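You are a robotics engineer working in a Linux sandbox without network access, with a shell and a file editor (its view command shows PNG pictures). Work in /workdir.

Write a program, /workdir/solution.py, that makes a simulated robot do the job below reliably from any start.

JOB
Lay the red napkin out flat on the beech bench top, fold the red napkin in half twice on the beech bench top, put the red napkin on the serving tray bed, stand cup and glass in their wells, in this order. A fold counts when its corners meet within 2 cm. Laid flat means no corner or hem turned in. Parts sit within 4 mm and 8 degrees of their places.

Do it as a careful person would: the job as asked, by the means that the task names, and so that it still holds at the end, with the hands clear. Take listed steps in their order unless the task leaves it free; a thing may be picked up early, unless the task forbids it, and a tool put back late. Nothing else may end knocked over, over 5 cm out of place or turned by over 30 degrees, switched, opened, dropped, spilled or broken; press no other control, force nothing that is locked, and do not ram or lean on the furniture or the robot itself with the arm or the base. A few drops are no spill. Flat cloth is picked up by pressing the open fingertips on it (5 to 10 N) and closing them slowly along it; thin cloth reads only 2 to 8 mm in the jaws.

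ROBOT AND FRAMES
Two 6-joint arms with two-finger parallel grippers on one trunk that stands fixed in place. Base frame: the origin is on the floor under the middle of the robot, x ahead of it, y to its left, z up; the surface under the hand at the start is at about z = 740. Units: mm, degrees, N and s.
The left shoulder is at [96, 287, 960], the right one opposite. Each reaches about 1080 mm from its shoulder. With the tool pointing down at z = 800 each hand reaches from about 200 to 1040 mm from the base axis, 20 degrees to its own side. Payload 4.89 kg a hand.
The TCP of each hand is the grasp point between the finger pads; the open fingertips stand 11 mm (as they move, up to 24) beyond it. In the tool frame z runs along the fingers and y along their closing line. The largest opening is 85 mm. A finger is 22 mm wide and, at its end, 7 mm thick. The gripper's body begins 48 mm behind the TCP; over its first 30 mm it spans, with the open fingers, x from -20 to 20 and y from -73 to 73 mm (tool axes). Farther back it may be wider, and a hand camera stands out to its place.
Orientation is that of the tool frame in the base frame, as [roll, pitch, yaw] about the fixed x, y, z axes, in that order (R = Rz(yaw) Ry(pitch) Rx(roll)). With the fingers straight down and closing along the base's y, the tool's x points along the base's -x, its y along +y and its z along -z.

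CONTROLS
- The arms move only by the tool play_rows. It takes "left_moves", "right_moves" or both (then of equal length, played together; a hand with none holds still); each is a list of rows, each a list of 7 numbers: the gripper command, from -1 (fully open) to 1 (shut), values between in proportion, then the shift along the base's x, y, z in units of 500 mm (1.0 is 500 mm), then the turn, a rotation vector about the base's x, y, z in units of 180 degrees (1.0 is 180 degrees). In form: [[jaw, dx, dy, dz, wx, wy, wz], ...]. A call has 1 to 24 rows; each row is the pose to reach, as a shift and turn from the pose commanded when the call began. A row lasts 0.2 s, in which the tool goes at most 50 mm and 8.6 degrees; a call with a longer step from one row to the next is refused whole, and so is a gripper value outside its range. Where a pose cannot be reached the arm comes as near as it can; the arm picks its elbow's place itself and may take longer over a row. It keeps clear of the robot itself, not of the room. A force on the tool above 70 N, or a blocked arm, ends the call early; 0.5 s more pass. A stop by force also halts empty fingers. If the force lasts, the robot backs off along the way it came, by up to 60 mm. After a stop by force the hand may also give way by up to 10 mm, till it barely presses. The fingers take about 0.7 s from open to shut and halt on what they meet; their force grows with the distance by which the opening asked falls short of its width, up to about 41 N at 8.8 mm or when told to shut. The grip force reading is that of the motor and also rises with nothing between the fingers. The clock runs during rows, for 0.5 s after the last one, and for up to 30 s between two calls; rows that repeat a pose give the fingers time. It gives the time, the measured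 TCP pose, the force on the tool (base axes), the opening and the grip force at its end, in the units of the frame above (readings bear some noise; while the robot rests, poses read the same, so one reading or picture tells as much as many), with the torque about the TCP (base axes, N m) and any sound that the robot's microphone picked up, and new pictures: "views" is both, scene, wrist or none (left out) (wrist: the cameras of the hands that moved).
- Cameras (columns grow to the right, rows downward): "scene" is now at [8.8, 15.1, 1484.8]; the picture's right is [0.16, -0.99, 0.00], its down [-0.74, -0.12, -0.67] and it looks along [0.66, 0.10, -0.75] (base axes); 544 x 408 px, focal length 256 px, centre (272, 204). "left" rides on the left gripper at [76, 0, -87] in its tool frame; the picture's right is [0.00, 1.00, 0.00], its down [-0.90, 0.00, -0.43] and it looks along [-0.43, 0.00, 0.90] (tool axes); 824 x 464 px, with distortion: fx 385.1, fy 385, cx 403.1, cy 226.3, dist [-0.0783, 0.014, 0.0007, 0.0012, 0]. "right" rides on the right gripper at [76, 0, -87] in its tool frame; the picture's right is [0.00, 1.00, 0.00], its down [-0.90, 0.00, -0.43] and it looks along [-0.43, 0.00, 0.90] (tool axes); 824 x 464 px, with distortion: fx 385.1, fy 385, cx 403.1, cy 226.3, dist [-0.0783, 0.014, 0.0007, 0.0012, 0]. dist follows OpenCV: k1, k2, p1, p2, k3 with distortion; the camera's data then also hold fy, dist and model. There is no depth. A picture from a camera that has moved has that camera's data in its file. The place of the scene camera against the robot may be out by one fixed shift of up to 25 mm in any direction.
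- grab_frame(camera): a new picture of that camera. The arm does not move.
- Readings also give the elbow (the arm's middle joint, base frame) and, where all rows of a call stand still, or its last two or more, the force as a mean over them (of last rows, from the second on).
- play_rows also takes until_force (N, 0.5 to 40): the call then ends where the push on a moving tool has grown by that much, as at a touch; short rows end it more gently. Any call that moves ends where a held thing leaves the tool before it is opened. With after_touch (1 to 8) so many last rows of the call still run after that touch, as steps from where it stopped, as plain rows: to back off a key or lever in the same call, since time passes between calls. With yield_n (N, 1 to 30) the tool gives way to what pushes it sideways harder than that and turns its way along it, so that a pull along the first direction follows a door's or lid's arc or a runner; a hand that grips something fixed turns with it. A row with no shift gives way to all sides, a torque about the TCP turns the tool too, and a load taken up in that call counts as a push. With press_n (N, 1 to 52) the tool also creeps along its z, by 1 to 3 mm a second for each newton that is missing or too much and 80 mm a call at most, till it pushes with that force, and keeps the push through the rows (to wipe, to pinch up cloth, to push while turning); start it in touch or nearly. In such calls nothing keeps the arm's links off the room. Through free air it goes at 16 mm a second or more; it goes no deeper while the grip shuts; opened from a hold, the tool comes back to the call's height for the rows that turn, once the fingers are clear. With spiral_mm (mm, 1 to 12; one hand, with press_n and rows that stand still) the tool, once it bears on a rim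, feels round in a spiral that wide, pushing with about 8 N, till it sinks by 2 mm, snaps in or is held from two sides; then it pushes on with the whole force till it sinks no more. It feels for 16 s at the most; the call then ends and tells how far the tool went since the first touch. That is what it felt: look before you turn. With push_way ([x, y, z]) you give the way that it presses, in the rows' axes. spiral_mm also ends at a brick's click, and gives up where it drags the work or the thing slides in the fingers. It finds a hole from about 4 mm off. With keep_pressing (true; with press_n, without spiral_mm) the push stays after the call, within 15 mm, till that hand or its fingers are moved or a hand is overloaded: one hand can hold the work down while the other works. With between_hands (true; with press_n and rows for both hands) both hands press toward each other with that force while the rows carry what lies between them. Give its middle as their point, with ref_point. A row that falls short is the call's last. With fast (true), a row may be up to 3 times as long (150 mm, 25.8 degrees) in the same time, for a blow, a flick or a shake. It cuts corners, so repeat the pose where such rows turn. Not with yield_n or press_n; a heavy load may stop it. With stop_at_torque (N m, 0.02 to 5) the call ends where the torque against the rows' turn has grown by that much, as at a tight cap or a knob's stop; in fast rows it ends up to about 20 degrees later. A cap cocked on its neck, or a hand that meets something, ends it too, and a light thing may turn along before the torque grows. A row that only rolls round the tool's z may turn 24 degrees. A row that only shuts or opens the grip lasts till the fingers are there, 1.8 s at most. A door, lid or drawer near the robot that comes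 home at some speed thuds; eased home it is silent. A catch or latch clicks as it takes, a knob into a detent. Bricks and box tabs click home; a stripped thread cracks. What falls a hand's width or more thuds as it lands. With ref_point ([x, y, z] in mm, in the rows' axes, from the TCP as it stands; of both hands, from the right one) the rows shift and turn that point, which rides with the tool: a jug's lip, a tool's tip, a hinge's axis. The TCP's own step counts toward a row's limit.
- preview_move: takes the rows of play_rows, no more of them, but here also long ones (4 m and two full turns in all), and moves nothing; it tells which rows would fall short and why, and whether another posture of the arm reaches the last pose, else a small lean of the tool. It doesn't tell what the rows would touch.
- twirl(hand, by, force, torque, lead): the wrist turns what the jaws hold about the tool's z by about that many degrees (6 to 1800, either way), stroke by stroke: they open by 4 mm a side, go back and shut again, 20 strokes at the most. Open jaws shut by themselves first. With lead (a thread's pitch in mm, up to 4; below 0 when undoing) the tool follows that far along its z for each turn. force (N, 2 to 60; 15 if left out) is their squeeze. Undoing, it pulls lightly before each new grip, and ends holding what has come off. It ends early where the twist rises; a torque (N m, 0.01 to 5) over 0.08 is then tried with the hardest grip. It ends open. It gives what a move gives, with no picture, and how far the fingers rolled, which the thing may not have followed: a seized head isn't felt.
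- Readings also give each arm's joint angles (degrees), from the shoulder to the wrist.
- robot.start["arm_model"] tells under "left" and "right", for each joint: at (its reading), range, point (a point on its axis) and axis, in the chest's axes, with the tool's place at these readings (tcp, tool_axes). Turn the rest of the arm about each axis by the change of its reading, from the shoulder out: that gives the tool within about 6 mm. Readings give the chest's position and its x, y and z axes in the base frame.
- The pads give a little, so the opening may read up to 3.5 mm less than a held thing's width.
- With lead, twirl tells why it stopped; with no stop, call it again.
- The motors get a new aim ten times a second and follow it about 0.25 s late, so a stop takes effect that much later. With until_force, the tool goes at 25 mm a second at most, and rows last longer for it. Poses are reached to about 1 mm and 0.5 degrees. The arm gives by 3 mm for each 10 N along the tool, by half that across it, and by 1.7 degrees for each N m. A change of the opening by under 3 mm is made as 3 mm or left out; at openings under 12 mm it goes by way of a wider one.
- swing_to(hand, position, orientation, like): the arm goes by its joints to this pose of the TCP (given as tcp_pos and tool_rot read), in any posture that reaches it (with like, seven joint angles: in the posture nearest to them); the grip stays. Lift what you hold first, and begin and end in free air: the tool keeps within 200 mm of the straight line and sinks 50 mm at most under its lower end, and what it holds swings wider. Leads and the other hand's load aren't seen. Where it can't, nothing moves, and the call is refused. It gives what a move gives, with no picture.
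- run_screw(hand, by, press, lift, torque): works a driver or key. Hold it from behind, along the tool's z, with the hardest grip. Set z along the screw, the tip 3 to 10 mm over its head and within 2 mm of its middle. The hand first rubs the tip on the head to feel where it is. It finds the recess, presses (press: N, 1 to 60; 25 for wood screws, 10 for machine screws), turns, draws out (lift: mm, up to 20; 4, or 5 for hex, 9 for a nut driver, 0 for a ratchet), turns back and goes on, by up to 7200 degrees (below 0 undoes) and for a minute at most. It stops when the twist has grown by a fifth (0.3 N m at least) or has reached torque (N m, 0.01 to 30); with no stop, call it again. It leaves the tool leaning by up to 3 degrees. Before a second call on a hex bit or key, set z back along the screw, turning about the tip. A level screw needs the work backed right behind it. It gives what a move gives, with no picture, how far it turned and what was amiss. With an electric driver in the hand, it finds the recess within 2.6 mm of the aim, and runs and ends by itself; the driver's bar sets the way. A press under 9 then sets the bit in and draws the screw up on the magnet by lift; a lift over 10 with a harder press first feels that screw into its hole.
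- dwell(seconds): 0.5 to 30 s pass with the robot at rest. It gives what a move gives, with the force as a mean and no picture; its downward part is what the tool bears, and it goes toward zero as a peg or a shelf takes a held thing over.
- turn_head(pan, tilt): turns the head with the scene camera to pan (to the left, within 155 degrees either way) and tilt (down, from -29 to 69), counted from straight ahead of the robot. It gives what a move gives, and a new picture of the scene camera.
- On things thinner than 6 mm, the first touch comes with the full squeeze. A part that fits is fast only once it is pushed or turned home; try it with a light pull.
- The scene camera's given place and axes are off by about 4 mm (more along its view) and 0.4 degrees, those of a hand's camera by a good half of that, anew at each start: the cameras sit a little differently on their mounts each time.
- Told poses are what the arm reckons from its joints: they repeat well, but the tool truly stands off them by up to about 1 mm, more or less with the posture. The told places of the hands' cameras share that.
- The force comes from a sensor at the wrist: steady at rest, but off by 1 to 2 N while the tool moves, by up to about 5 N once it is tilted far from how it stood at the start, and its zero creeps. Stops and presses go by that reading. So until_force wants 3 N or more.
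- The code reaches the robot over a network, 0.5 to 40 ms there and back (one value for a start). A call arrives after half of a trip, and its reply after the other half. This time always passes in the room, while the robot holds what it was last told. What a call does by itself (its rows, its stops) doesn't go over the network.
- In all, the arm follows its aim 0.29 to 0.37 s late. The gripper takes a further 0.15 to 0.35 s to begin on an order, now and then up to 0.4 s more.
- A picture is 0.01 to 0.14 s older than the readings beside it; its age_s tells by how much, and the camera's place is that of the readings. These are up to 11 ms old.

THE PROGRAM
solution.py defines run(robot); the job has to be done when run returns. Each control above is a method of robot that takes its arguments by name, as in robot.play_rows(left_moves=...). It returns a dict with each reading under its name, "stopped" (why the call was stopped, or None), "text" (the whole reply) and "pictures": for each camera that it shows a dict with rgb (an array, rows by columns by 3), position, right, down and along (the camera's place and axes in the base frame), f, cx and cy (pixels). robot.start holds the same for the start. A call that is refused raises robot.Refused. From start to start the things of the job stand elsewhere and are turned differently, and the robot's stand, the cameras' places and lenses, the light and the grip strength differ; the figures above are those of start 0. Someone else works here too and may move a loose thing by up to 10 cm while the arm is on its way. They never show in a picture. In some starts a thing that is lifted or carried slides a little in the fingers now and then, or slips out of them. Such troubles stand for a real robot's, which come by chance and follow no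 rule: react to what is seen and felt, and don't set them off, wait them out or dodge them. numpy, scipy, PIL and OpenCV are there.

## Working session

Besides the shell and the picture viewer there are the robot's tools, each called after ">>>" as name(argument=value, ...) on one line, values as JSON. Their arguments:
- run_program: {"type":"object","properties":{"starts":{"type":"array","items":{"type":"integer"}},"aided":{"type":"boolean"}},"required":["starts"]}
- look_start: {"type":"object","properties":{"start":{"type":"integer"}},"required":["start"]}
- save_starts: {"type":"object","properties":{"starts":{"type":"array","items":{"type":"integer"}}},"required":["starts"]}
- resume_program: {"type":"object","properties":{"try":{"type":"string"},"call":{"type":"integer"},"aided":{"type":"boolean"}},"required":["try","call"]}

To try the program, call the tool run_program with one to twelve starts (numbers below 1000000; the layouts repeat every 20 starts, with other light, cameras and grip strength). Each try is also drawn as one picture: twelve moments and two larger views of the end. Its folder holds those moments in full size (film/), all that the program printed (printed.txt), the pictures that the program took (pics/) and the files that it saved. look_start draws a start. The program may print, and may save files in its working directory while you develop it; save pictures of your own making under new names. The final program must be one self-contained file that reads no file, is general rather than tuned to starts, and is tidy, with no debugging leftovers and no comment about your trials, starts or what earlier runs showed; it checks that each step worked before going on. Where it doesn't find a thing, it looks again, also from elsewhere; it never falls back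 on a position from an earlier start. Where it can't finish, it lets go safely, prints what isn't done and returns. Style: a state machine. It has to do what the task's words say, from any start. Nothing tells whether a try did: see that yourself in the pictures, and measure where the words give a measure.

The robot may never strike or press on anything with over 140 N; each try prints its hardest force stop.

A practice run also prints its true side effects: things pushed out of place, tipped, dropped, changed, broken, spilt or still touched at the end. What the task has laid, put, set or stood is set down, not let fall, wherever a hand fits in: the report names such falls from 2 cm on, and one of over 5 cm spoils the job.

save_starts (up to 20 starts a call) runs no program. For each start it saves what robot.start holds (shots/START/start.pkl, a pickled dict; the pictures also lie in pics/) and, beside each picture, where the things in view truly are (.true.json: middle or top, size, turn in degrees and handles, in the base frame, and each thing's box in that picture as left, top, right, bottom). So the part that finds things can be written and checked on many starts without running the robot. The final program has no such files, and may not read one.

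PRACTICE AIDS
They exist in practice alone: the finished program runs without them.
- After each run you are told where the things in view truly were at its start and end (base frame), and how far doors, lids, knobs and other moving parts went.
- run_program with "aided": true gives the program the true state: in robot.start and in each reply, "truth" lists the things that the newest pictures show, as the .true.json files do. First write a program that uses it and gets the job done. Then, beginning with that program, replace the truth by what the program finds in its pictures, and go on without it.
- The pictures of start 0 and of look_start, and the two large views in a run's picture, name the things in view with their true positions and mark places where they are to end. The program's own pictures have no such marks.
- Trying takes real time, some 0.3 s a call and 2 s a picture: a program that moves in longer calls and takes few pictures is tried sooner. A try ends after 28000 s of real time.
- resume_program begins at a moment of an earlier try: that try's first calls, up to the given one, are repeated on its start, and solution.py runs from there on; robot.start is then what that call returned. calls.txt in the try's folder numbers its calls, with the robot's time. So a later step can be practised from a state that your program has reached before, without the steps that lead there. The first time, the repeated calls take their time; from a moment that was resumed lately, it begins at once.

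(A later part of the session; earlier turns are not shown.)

View /workdir/dev/m1.png

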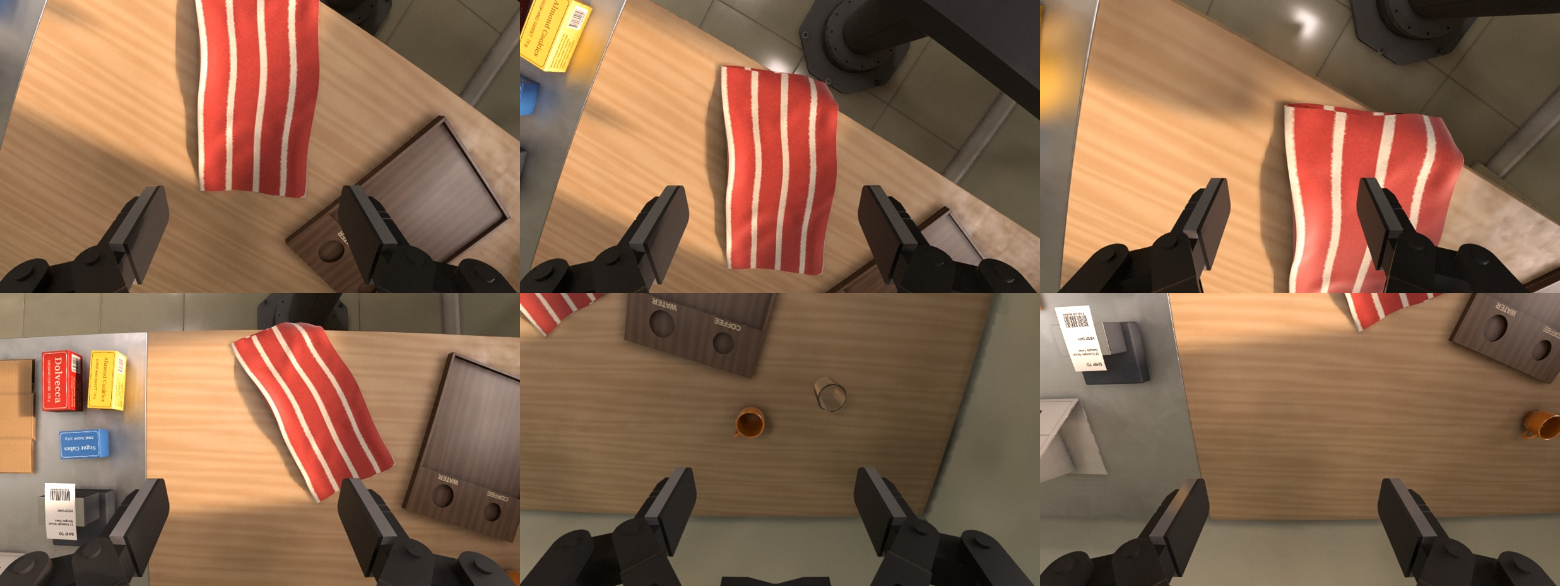

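View /workdir/dev/m.png

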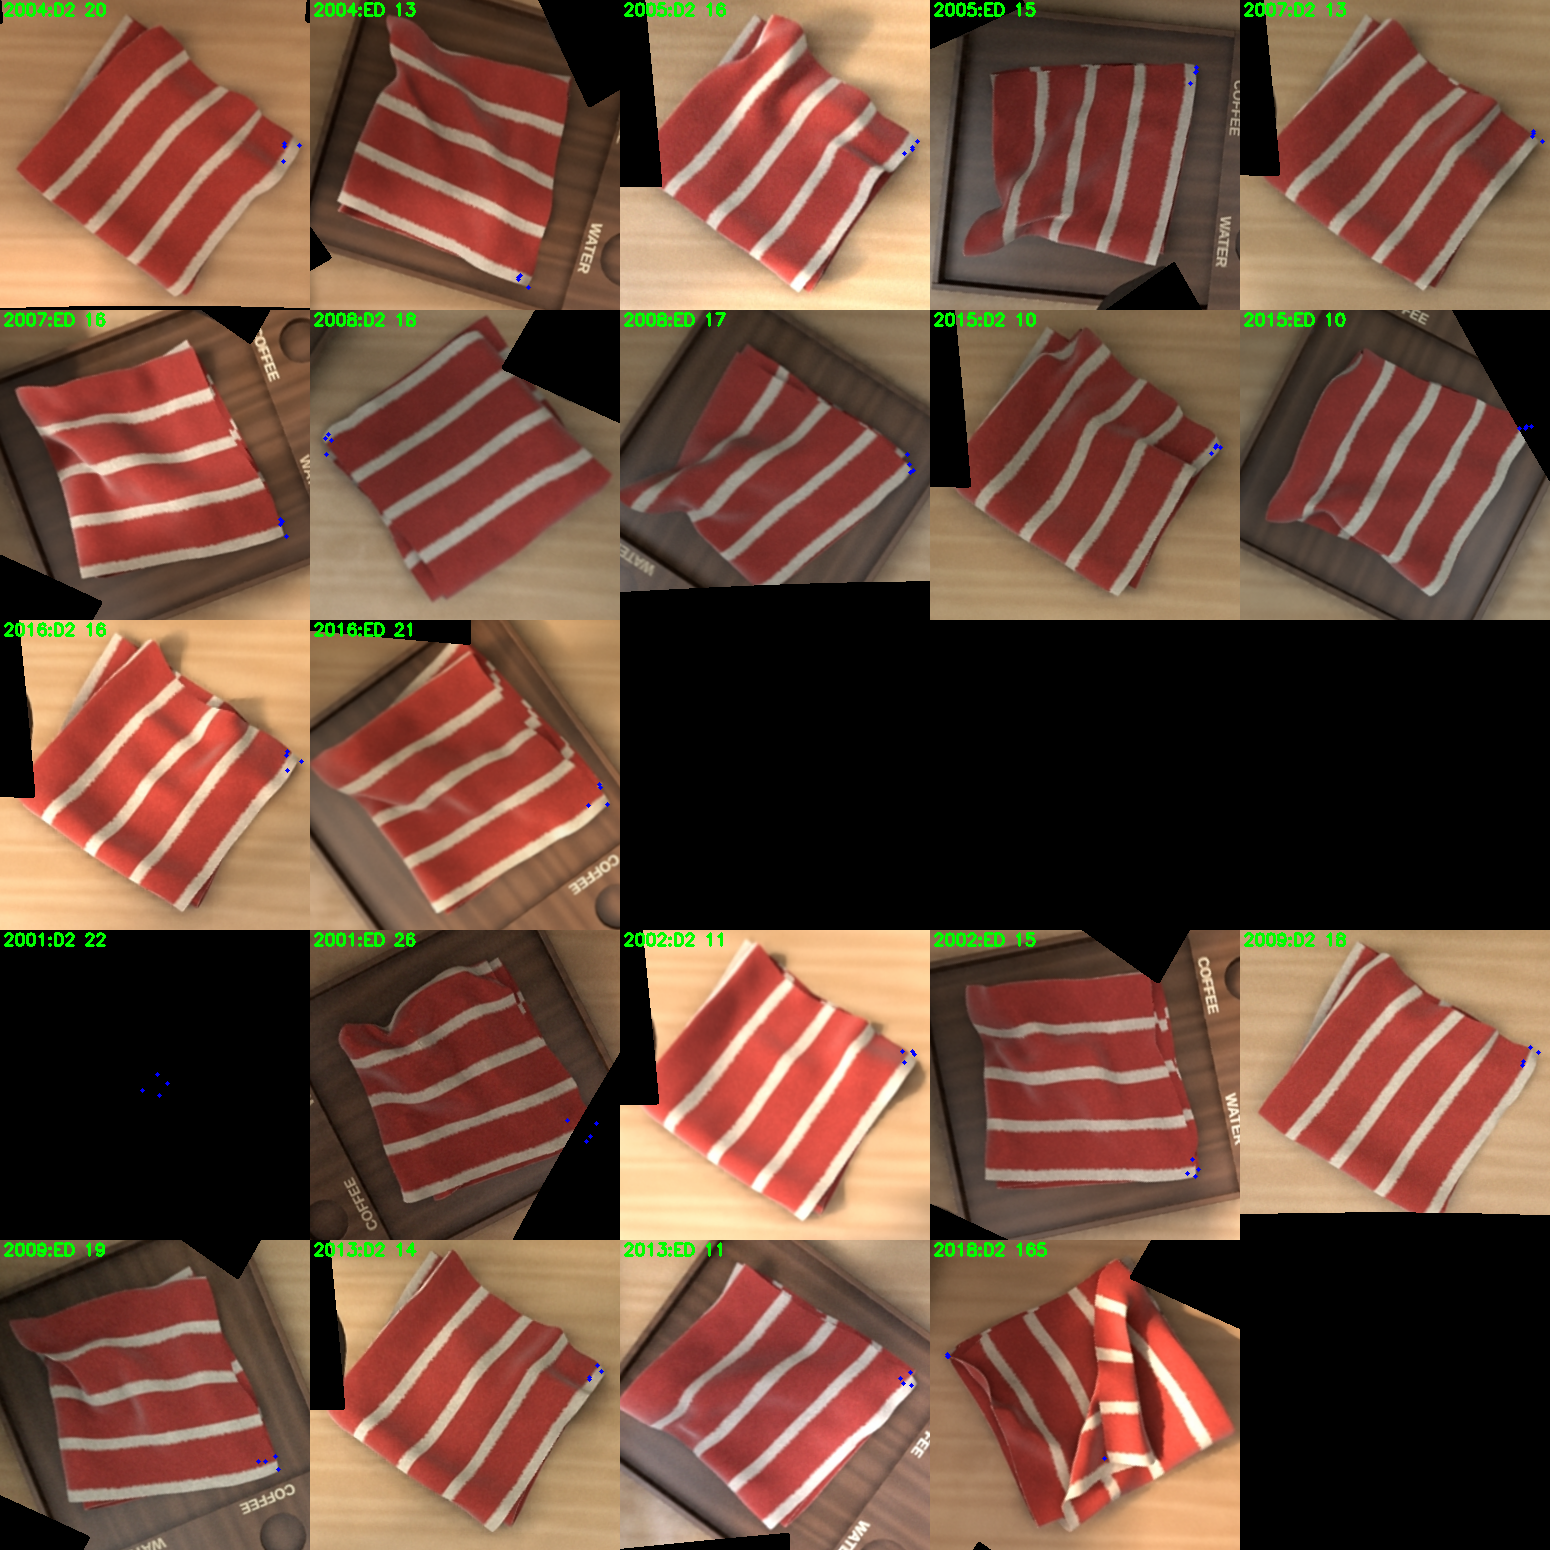

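```bash
cd /workdir; cat build.sh; wc src/*.py; cat src/e_job.py
```

```text
#!/bin/sh
cd /workdir/src
if [ "$1" = final ]; then cat head.py a_motion.py b_vision.py c_plan.py d_skills.py e_job.py | grep -v '#dev$' > ../solution.py
else cat a_motion.py dev.py b_vision.py c_plan.py d_skills.py e_job.py $1 > ../solution.py; fi
python3 -m py_compile ../solution.py
   350   1916  14742 src/a_motion.py
   422   2521  21735 src/b_vision.py
   402   2968  23338 src/c_plan.py
   381   2525  22188 src/d_skills.py
    34    122   1771 src/dev.py
   475   2489  24922 src/e_job.py
    52    148   2623 src/x_base.py
    21     60   1288 src/x_c1.py
    34    130   2432 src/x_common.py
     5     11    212 src/x_e1.py
    27     80   1779 src/x_e2.py
     6     12    401 src/x_e3.py
    13     43    997 src/x_e4.py
     8     20    415 src/x_e5.py
    12     42    760 src/x_e6.py
    17     33    943 src/x_f1.py
    11     22    731 src/x_f2.py
     8     13    454 src/x_f3.py
    19     46   1104 src/x_f4.py
     4      9    266 src/x_f5.py
    18     67   1362 src/x_f6.py
    17     50   1293 src/x_g1.py
    16     40   1123 src/x_g2.py
    15     32    796 src/x_g3.py
    10     31    670 src/x_go.py
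    44    168   2550 src/x_h.py
    17     36    782 src/x_i1.py
    42    165   3712 src/x_k.py
     2      8    108 src/x_k1.py
     2      5     68 src/x_k2.py
    36     73   2040 src/x_m1.py
    39    144   2619 src/x_n.py
    36    115   2363 src/x_o.py
    15     33    835 src/x_p1.py
    15     35    881 src/x_p2.py
    21     63   1130 src/x_pv.py
    54    196   3569 src/x_q.py
    58    174   3417 src/x_r.py
     8     22    612 src/x_rs.py
    67    253   4455 src/x_s.py
    21     64   1229 src/x_s1.py
    17     58   1161 src/x_sq.py
    46    161   4036 src/x_t.py
    26     89   1602 src/x_u.py
    35    138   2602 src/x_v.py
    45    192   4430 src/x_w.py
    20     65   1696 src/x_y.py
    51    243   4998 src/x_z.py
    21     85   1757 src/x_z1.py
  3115  16015 180997 total


# ------------------------------------------------------------------ the state machine

class Job(Worker):
    """Each state is a method that does one step and returns the next state."""
    MOST_SETBACKS, MOST_STEPS, MOST_SECONDS = 14, 120, 2400

    def __init__(self, robot):
        super().__init__(robot)
        self.calibrated = set()
        self.surveys = self.picks = self.relays = self.mends = self.pulls = self.folds = self.nudges = 0
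        self.swept = self.napkin_served = False
        self.cloth = self.quad = self.strip = self.strip_goal = self.open_corner = None
        self.closed_corner = heading(0)

    def run(self, state):
        setbacks = 0
        for _ in range(self.MOST_STEPS):
            log('==', state.__name__, self.hands.reading['time_s'])  #dev
            if state.__name__ == V.get('stop') or self.hands.reading['time_s'] > V.get('limit', 2000) or setbacks > V.get('setbacks', 99): break  #dev
            try:
                state = state()
            except Setback as setback:
                print(f"{state.__name__}: {setback}")
                log('SETBACK', setback)  #dev
                setbacks += 1
                if isinstance(setback, Missed) and self.misses < 3:
                    state = state if any(self.hands.holding.values()) else self.look_at_napkin
                else:
                    state = self.recover
            if state is None or setbacks > self.MOST_SETBACKS or self.hands.reading["time_s"] > self.MOST_SECONDS:
                break
        self.finish()

    def finish(self):
        try:
            self.let_go()
            self.hands.travel(Hands.REST)
        except Setback as setback:
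            print(f"finish: {setback}")
        undone = [what for what, done in (
            ("fold the napkin twice", self.folds == 2), ("put the napkin on the tray", self.napkin_served),
            ("stand the cup in its well", self.cup.served), ("stand the glass in its well", self.glass.served))
            if not done]
        print("Not done: " + "; ".join(undone) if undone else "Done.")

    def recover(self):
        if "napkin" in self.hands.holding.values() and self.folds < 2:
            self.folds = 0
        self.misses = 0
        self.let_go()
        return self.survey

    def survey(self):
        """Looks over the whole bench with both hands, each time from other places, and finds everything on it."""
        hands, pictures = self.hands, []
        ahead, *sides = ((0, 450, -170), (30, 350, -230), (-20, 410, -100))[self.surveys % 3]
        self.surveys += 1
        for x, back in ((510 + ahead, 25), (630 + ahead, 0)):
            hands.travel({h: looking_down((x, y), 480, 0, back) for h, y in zip(HANDS, sides)})
            pictures += [hands.picture(h) for h in HANDS]
        bench = self.layout.bench if self.layout else Bench(pictures)
        Arm.walls = bench.high
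        self.layout = Layout(bench, Tray.find(pictures, bench), (self.cup, self.glass))
        self.cloth = Cloth(pictures, bench, bench.grid(3.0))
        self.napkin_xy = self.cloth.centre
        grid = bench.grid(1.5)
        points = grid.points()
        allowed = ((bench.depth(points) > 15) * (self.cloth.grid.sample(np.float32(self.cloth.mask), points) < 0.5)
                   * np.where(self.layout.tray.distance(points) < 0, 0.7, 1.0))
        for vessel in (self.cup, self.glass):
            if vessel.xy is None:
                vessel.xy = vessel.search(pictures, grid, allowed)
                if vessel.xy is None:
                    raise Setback(f"the {vessel.name} was not found")
                vessel.parked = False
                vessel.floor = 0.0 if self.layout.tray.distance(vessel.xy) > 0 else 10.0
            allowed *= np.linalg.norm(points - vessel.xy, axis=-1) > 45
        log('layout', bench.low, bench.high, self.layout.tray.centre, self.layout.tray.yaw, self.cup.xy, self.glass.xy, self.napkin_xy, self.layout.workplace())  #dev
        return self.prepare

    def prepare(self):
        """Calibrates each hand's camera once, and then goes on with whatever is still to do."""
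        glass = self.glass
        recall(self)  #dev
        if "left" not in self.calibrated:
            try:
                self.locate_tray()
            except Setback:
                self.layout.tray = Tray(self.layout.tray.centre, self.layout.tray.yaw + 180)
                self.locate_tray()
            self.calibrate("left", self.layout.tray.at(glass.well), Tray.HEIGHT, glass.trace_well)
            self.calibrated.add("left")
        if "right" not in self.calibrated:
            near, glass.xy = glass.xy, None
            glass.xy = self.calibrate("right", near, glass.height, glass.trace)
            self.calibrated.add("right")
            remember(self)  #dev
        if self.napkin_served:
            return self.serve_vessel
        return self.clear_workplace

    def clear_workplace(self):
        """Stands the cup and the glass aside, where the left hand can fetch them later."""
        layout = self.layout
        self.page = PageTurn(plan_folds(Layout(layout.bench, layout.tray, ()))[1], layout.bench.low[0])
        in_the_way = [v for v in layout.vessels if not v.parked and (
            v.floor > 0 or norm(v.xy - layout.workplace()) < 480 or self.page.room(v.xy, v.height) < 55)]
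        for vessel in sorted(in_the_way, key=lambda v: norm(v.xy - Arm.base_of("left")[:2])):
            self.locate(vessel)
            for hand in HANDS:
                way = self.parking_way(hand, vessel, self.cloth)
                if way is not None:
                    self.move_vessel(hand, vessel, way, 0.0)
                    vessel.parked = hand == "left"
                    return self.clear_workplace
        if in_the_way:
            raise Setback("no way to stand the cup and the glass aside")
        return self.look_at_napkin

    def look_at_napkin(self):
        if self.folds == 2 and self.layout.tray.distance(self.napkin_xy) < -40:
            return self.check_served
        return (self.inspect, self.check_first_fold, self.check_second_fold)[self.folds]

    # --- laying the napkin flat

    def inspect(self):
        """Decides from the napkin's outline whether it lies flat, and else how to get it so."""
        self.folds = 0
        self.cloth = self.see_napkin()
        quad = self.quad = Quad(self.cloth)
        share, shortest, bluntest = quad.area / NAPKIN ** 2, quad.sides.min(), quad.bluntness.max()
        log('quad share', round(share, 3), 'sides', quad.sides, 'diag', quad.diagonals, 'blunt', quad.bluntness, 'dents', quad.dents, 'corners', quad.corners.round().tolist())  #dev
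        truth(self.hands, 'inspected')  #dev
        swept, self.swept = self.swept, False
        if share > 0.95 and quad.dents.max() < 26 and self.layout.room(quad.corners).min() > -3:
            slack = min(self.mends, 4)
            if not swept and share > 0.968 - 0.003 * slack:
                return self.smooth_corners
            if share > 0.984 - 0.003 * slack and shortest > NAPKIN - 19 - 3 * slack and bluntest < 12.5 + slack:
                if np.ptp(quad.diagonals) > 7 + 3 * self.pulls and self.pulls < 3:
                    return self.square_up
                return self.first_fold
            self.mends += 1
        if share > 0.67 and self.relays < 6:
            return self.relay
        self.relays = 0
        return self.open_heap

    def open_heap(self):
        """Lifts the heap by the ends of one of its sides, first that with a loose flap, and lays it down."""
        cloth, tips = self.cloth, self.quad.tips
        flap = cloth.flap() if self.picks == 0 else None
        a, b = flap or max(zip(tips, np.roll(tips, -1, 0)), key=lambda ends: (
            min(norm(ends[0] - ends[1]), 330) - 100 * unit(np.mean(ends, axis=0) - cloth.centre) @ self.laid_toward))
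        if norm(b - a) < (175 if flap else 205):
            return self.draw_out
        along = unit(b - a)
        inward = left_of(along) * np.sign(left_of(along) @ (cloth.centre - a))
        inset = 36 if self.picks and cloth.area > 0.42 * NAPKIN ** 2 else 13    # well inside, only the top layer comes up
        points = [cloth.border(end + way * (19 + 0.4 * inset) * along, inward) + inset * inward
                  for end, way in ((a, 1), (b, -1))]
        if flap:
            points[0] = a - 18 * cloth.outward(a)
        upright = [grips for grips in pairs_of_grips(*points) if max(norm(p[4:]) for p in grips.values()) < 9]
        grips, plan = self.plan_pair(upright[:4], lambda grips: FROM_A_HEAP.plan(
            self.layout, grips, grips, [bearing(inward), bearing(-inward)], [0, 180]))
        if plan is None:
            shift, turn = self.layout.workplace() - cloth.centre, wrap(90 - bearing(along), 180)
            if norm(shift) < 40 and abs(turn) < 20:
                return self.draw_out
            self.slide(cloth.centre + 30 * unit(shift), shift, turn, self.layout.level(cloth.centre), cloth)
            return self.inspect
        log('heap ends', a, b, plan.centre, bearing(plan.forward), bearing(-inward))  #dev
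        self.pinch(grips, 42, expected=cloth)
        self.picks += 1
        self.lay(plan, taut=NAPKIN - 15 if flap else None)
        self.release(HANDS, 46)
        return self.inspect

    def draw_out(self):
        """Lifts a small heap with one hand, a folded one by its open corner, and lays it down at full length."""
        cloth = self.cloth
        self.picks += 1
        for _ in range(8):
            tip = cloth.outline[np.argmin(cloth.outline @ self.closed_corner)]
            outward = cloth.outward(tip)
            spot = tip - 30 * outward
            self.closed_corner = turned(self.closed_corner, 135)
            if not self.layout.is_even(spot):
                continue
            for h, grip in self.single_grips(spot, left_of(outward)):
                start = {**Hands.REST, h: at_height(grip, HOVER)}
                plan = FROM_A_TIP.plan(self.layout, {h: grip}, start, None, [90, -90])
                if plan and self.hands.route(start) is not None:
                    self.hands.travel(start)
                    self.pinch({h: grip}, 40, expected=cloth)
                    self.lay(plan)
                    self.release([h], 46)
                    self.laid_toward = np.zeros(2)
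                    return self.inspect
        raise Setback("no way to lift the napkin")

    def relay(self):
        """Takes the best hem, rather the one that trailed last, and lays the napkin down afresh, the same side up."""
        quad = self.quad
        flaws = quad.bluntness + np.roll(quad.bluntness, -1) + quad.dents / 2 + np.abs(quad.sides - NAPKIN) / 3
        flaws -= [20 * left_of(quad.along(k)) @ self.laid_toward for k in range(4)]

        def near_hem_in_reach(centre, forward):
            inward = heading(wrap(bearing(forward), 90))
            options = pairs_of_grips(*[centre - 175 * inward + way * 135 * left_of(inward) for way in (1, -1)])
            return bool(options) and max(norm(p[4:]) for p in options[0].values()) < 9

        for k in np.argsort(flaws):
            options = hem_grips(quad, k, np.roll(np.maximum(quad.bluntness - 4, 0), -k))
            grips, plan = self.plan_pair(options, lambda grips: FROM_A_HEM.plan(
                self.layout, grips, grips, [bearing(quad.along(k)) - 90], [0, 180], near_hem_in_reach))
            if plan:
                log('relay side', k, flaws, plan.centre, bearing(plan.forward))  #dev
                self.pinch(grips, 40, expected=self.cloth)
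                self.relays, self.pulls = self.relays + 1, 0
                self.lay(plan, taut=norm(grips["left"][:2] - grips["right"][:2]) + NAPKIN + 2 - quad.sides[k])
                self.release(HANDS, 40)
                return self.inspect
        return self.open_heap

    def smooth_corners(self):
        self.swept = True
        for corner in self.quad.corners:
            self.sweep(corner, unit(corner - self.quad.centre))
        return self.inspect

    def square_up(self):
        """Pulls on the shorter diagonal, since the corners of a napkin whose weave is askew cannot meet."""
        quad, k = self.quad, int(np.argmin(self.quad.diagonals))
        self.swept, self.pulls = True, self.pulls + 1
        inward = unit(quad.corner(k + 2) - quad.corner(k))
        grips, _ = self.plan_pair(pairs_of_grips(quad.corner(k) + 34 * inward, quad.corner(k + 2) - 34 * inward), bool)
        if grips is None:
            return self.first_fold
        spread = unit(grips["left"][:2] - grips["right"][:2]) * min(3 + 0.6 * np.ptp(quad.diagonals), 17)
        self.push([grips, {h: shifted(p, SIDE[h] * spread) for h, p in grips.items()}], 0.0, 2.5, expected=self.cloth)
        return self.inspect

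    # --- folding

    def first_fold(self):
        """Lifts the napkin by the middles of two sides and lays it down double."""
        hands = self.hands
        doubling, self.strip_goal = plan_folds(self.layout)
        grips, feasible = self.plan_pair(middle_grips(self.quad), doubling.is_feasible)
        if not feasible:
            return self.relay
        log('F1 plan', doubling.hem, self.strip_goal.hand, self.strip_goal.near_open, grips)  #dev
        truth(hands, 'flat')  #dev
        self.pinch(grips, 40, expected=self.cloth)
        truth(hands, 'pinch1')  #dev
        hands.move(ways_through(doubling.lifting(grips)), step=35.0)
        self.check_cloth_held()
        self.stretch(NAPKIN + 2 - 2 * 14)
        truth(hands, 'hang')  #dev
        self.napkin_xy, self.laid_toward = doubling.hem + (NAPKIN / 4, 0), heading(0)
        drawing = doubling.drawing(hands.poses())
        hands.move(ways_through(drawing[:1]), step=30.0)
        hands.move(ways_through(drawing[1:]), step=20.0)
        self.check_cloth_held()
        self.release(HANDS, 30)
        truth(hands, 'laid')  #dev
        self.folds, self.nudges, self.strip = 1, 0, self.strip_goal
        return self.check_first_fold

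    def check_first_fold(self):
        """Layers that are out of line make the strip longer or wider. A good one goes to the bench's edge."""
        edge = self.layout.bench.low[0]
        self.cloth = self.see_napkin(height=380.0, cell=1.0)
        quad = Quad(self.cloth)
        strip = self.strip = Strip.seen(self.strip_goal.hand, quad, edge, self.strip)
        self.page = PageTurn(strip, edge)
        log('fold1 lengths', strip.lengths, 'widths', strip.widths, 'skew', round(strip.skew, 1), 'share', round(quad.area / NAPKIN ** 2, 3), 'blunt', quad.bluntness, 'dents', quad.dents, 'corners', strip.corners.round().tolist(), 'overhang', round(self.page.overhang), 'slant', round(bearing(strip.along)))  #dev
        truth(self.hands, 'FOLD1')  #dev
        slack = 6 * (self.nudges > 0)
        if (np.abs(strip.lengths - NAPKIN - 12).max() > 15 + slack or abs(strip.skew) > 18 + slack
                or np.abs(strip.widths - NAPKIN / 2 - 2).max() > 12 + slack or self.nudges > 5):
            print("check_first_fold: the corners do not meet")
            return self.inspect
        if self.page.is_feasible():
            return self.take_corner
        self.nudges += 1
        self.push(strip.sliding(self.strip_goal)[0], 76.0, 14.0, expected=self.cloth)
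        self.napkin_xy = self.strip_goal.centre
        return self.check_first_fold

    def take_corner(self):
        """Slips one finger under the corner that hangs over the edge, and closes the other on it."""
        hands, page = self.hands, self.page
        hand, approach = page.hand, page.approach()
        hands.travel({hand: approach[0], page.helper: at_height(page.pinch, 100)}, gap=page.GAP)
        self.confirm(page.helper, self.cloth)
        self.nudges += 1
        hands.move({hand: approach[1:2]}, short=True)
        if hands.move({hand: approach[2:]}, step=6.0, short=True, until_force=8):
            self.layout.bench.low[0] -= 4
            hands.move({hand: [shifted(hands.pose(hand), (-6, 0)), page.jaws(55, -20, page.GAP), approach[0]]}, short=True)
            raise Missed("the fingers met the bench's edge")
        hands.picture(hand)  #dev
        hands.play({hand: [page.jaws(0, *step) for step in page.CLOSING]}, {hand: [step[1] for step in page.CLOSING]})
        show(hands, 'pinched')  #dev
        if not (1.0 if self.nudges > 3 else 1.75) < hands.gap(hand) < 6.5:
            hands.move({hand: [page.jaws(0, 0, page.GAP)] * 2 + approach[:1:-1]}, step=15.0, gap=page.GAP, short=True)
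            hands.move({hand: approach[1::-1]}, short=True)
            raise Missed("the fingers did not close on two flat layers")
        hands.holding[hand] = "napkin"
        truth(hands, 'corner')  #dev
        hands.move({hand: [page.held()[hand]]}, short=True)
        return self.second_fold

    def second_fold(self):
        """Pinches the fold with the other hand and turns the near half over onto the far one."""
        hands, page = self.hands, self.page
        self.pinch({page.helper: page.pinch}, 44, force=6.0)
        truth(hands, 'both')  #dev
        stances = page.turning(hands.poses())
        hands.move(ways_through(stances[:-1]), step=25.0, short=True)
        truth(hands, 'near')  #dev
        hands.picture(page.hand)  #dev
        drift = self.drift_of(page.helper, page.strip.far_open, -page.strip.along, page.strip.across)
        last = {h: shifted(p, drift) for h, p in stances[-1].items()}
        hands.move(ways_through([last]), step=12.0, short=True)
        truth(hands, 'down')  #dev
        show(hands, 'landed')  #dev
        self.check_cloth_held()
        pin = page.pin(last)
        self.slip_off({page.helper: last[page.helper]})
        hands.move({page.helper: [at_height(pin, 55)]}, gap=0.0, short=True)
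        truth(hands, 'spine')  #dev
        hands.move({page.helper: [at_height(pin, 11)]}, step=15.0, short=True)
        hands.grip([page.helper], [0.0] * 6, press_n=3, keep_pressing=True)
        truth(hands, 'pinned')  #dev
        self.slip_off({page.hand: last[page.hand]})
        hands.travel({page.hand: Hands.REST[page.hand]})
        truth(hands, 'freed')  #dev
        self.open_corner = page.strip.far_open + drift
        tip = within_reach(page.helper, pose(self.open_corner + 13 * unit(page.strip.across - page.strip.along), 45, pin[3]))
        hands.move({page.helper: [at_height(pin, 45), tip]}, short=True)
        hands.move({page.helper: [at_height(tip, 11)]}, step=10.0, short=True)
        self.tamp(page.helper)
        self.napkin_xy = page.strip.centre + NAPKIN / 4 * page.strip.along
        self.folds, self.nudges, self.closed_corner = 2, 0, unit(page.strip.across - page.strip.along)
        return self.check_second_fold

    def slip_off(self, poses):
        self.hands.holding.update({h: None for h in poses})
        self.hands.play({h: PageTurn.leaving(p) for h, p in poses.items()},
                        {h: [row[0] for row in PageTurn.OPENING] for h in poses})

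    def drift_of(self, hand, corner, first, second):
        """How far this corner has been dragged since the napkin was last seen whole; nothing if it is hidden."""
        try:
            drift = self.see_corner(hand, corner, first, second) - self.cloth.corner(corner, first, second)
            log('  far corner', corner, self.cloth.corner(corner, first, second))  #dev
        except Setback:
            return np.zeros(2)
        log('  drift', drift)  #dev
        return drift * (norm(drift) < 25)

    def see_square(self, level):
        """Looks at the folded napkin and tells whether it is a square no larger than its layers in line make it."""
        self.cloth = self.see_napkin(height=360.0, cell=1.0, level=level + 3)
        quad = self.quad = Quad(self.cloth)
        log('fold2 sides', quad.sides, 'share', round(quad.area / NAPKIN ** 2, 3), 'blunt', quad.bluntness, 'dents', quad.dents, 'corners', quad.corners.round().tolist())  #dev
        log('  open corner', self.open_corner, 'closed', self.closed_corner * 100)  #dev
        truth(self.hands, 'SERVED' if level else 'FOLD2')  #dev
        return np.abs(quad.sides - NAPKIN / 2).max() < V.get('tol', 35)

    def check_second_fold(self):
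        if self.see_square(0.0):
            return self.serve_napkin
        print("check_second_fold: the corners do not meet")
        if V.get('once'): return None  #dev
        return self.inspect

    # --- serving

    def serve_napkin(self):
        """Draws the folded napkin onto the tray's bed by its closed corner, once that points toward the tray."""
        hands, quad = self.hands, self.quad
        self.locate_tray()
        k = int(np.argmax(quad.corners @ self.closed_corner))
        facing = unit(quad.corner(k) - quad.centre)
        spot = quad.tips[k] - 32 * facing
        grip, way = plan_tow(self.layout, spot, quad.centre, 130)
        if grip is None:
            centre, direction = tow_start(self.layout, quad.centre, bearing(facing))
            turn = wrap(direction - bearing(facing))
            log('pre-turn', centre - quad.centre, turn)  #dev
            self.slide(quad.centre, centre - quad.centre, turn, 4.0, self.cloth)
            self.closed_corner = heading(direction)
            return self.check_second_fold
        log('tow', len(way), 'turn', round(way[-1][3] - grip[3]))  #dev
        self.take_closed_corner(grip, quad.tips[(k + 2) % 4] + 24 * facing)
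        try:
            hands.move({"left": way}, step=25.0)
        finally:
            self.closed_corner = turned(facing, hands.pose("left")[3] - grip[3])
        self.check_cloth_held()
        truth(hands, 'towed')  #dev
        self.release(["left"], 56)
        self.napkin_xy = self.layout.tray.at(Tray.BED)
        return self.check_served

    def take_closed_corner(self, grip, open_corner):
        """Gathers the closed corner in the left hand, while the right one keeps the layers at the open corner in line."""
        hands, toward = self.hands, unit(grip[:2] - open_corner)
        pins = (grip_at("right", open_corner, bearing(toward) + turn, lean * toward)
                for lean in (0, 10, 20) for turn in (180, 90, -90, 0))
        above = {"left": at_height(grip, HOVER)}
        pin = next((p for p in pins if p is not None and clearance(grip, p) > Hands.ROOM + 10
                    and hands.route({**above, "right": at_height(p, HOVER)}) is not None), None)
        log('pin', pin)  #dev
        if not V.get('hold', 1): pin = None  #dev
        hands.travel({**above, "right": Hands.REST["right"] if pin is None else at_height(pin, HOVER)}, gap=76.0)
        self.confirm("left", self.cloth)
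        if pin is not None:
            hands.grip(["right"], [0.0])
            hands.move({"right": [at_height(pin, 12 + self.layout.level(pin))]}, step=20.0, short=True)
            hands.grip(["right"], [0.0] * 6, press_n=8, keep_pressing=True)
            truth(hands, 'held')  #dev
        self.pinch({"left": grip}, 76)
        truth(hands, 'towgrip')  #dev
        hands.move({"left": [at_height(shifted(grip, -5 * toward), 32)]}, step=12.0, short=True)
        truth(hands, 'towlift')  #dev
        if pin is not None:
            hands.travel({"right": Hands.REST["right"]}, gap=0.0)
        truth(hands, 'unpinned')  #dev

    def check_served(self):
        """The napkin has to lie, still folded, within the bed's rims."""
        if not self.see_square(Tray.FLOOR):
            print("check_served: the napkin has come undone")
            return self.inspect
        tray = self.layout.tray
        beyond = np.abs((self.cloth.outline - tray.at(Tray.BED)) @ tray.axes.T).max() - Tray.BED_HALF
        off = self.cloth.centre - tray.at(Tray.BED); log('served off', off, 'along/left', np.array([off @ self.closed_corner, off @ left_of(self.closed_corner)]), 'turn', round(wrap(cv2.minAreaRect(np.float32(self.cloth.outline))[2] - tray.yaw, 90), 1), 'beyond', round(beyond))  #dev
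        if beyond > 2 + 4 * self.nudges:
            self.nudges += 1
            return self.serve_napkin
        self.napkin_served = True
        return self.serve_vessel

    def serve_vessel(self):
        """Stands the cup, and then the glass, in its well."""
        vessel = next((v for v in (self.cup, self.glass) if not v.served), None)
        if vessel is None:
            return None
        if vessel.floor == 0:
            self.locate_tray()
        well = self.layout.tray.at(vessel.well)
        self.locate(vessel, ["left"])
        way = self.carry_way("left", vessel, well, self.cloth)
        if way is None:
            raise Setback(f"no way to carry the {vessel.name}")
        self.move_vessel("left", vessel, way, Tray.FLOOR)
        self.locate(vessel, ["left"])
        log('vessel off', vessel.xy - well)  #dev
        vessel.served = norm(vessel.xy - well) < 3
        return self.serve_vessel


def run(robot):
    V.update(variant())  #dev
    job = Job(robot)
    job.run(job.survey)
```

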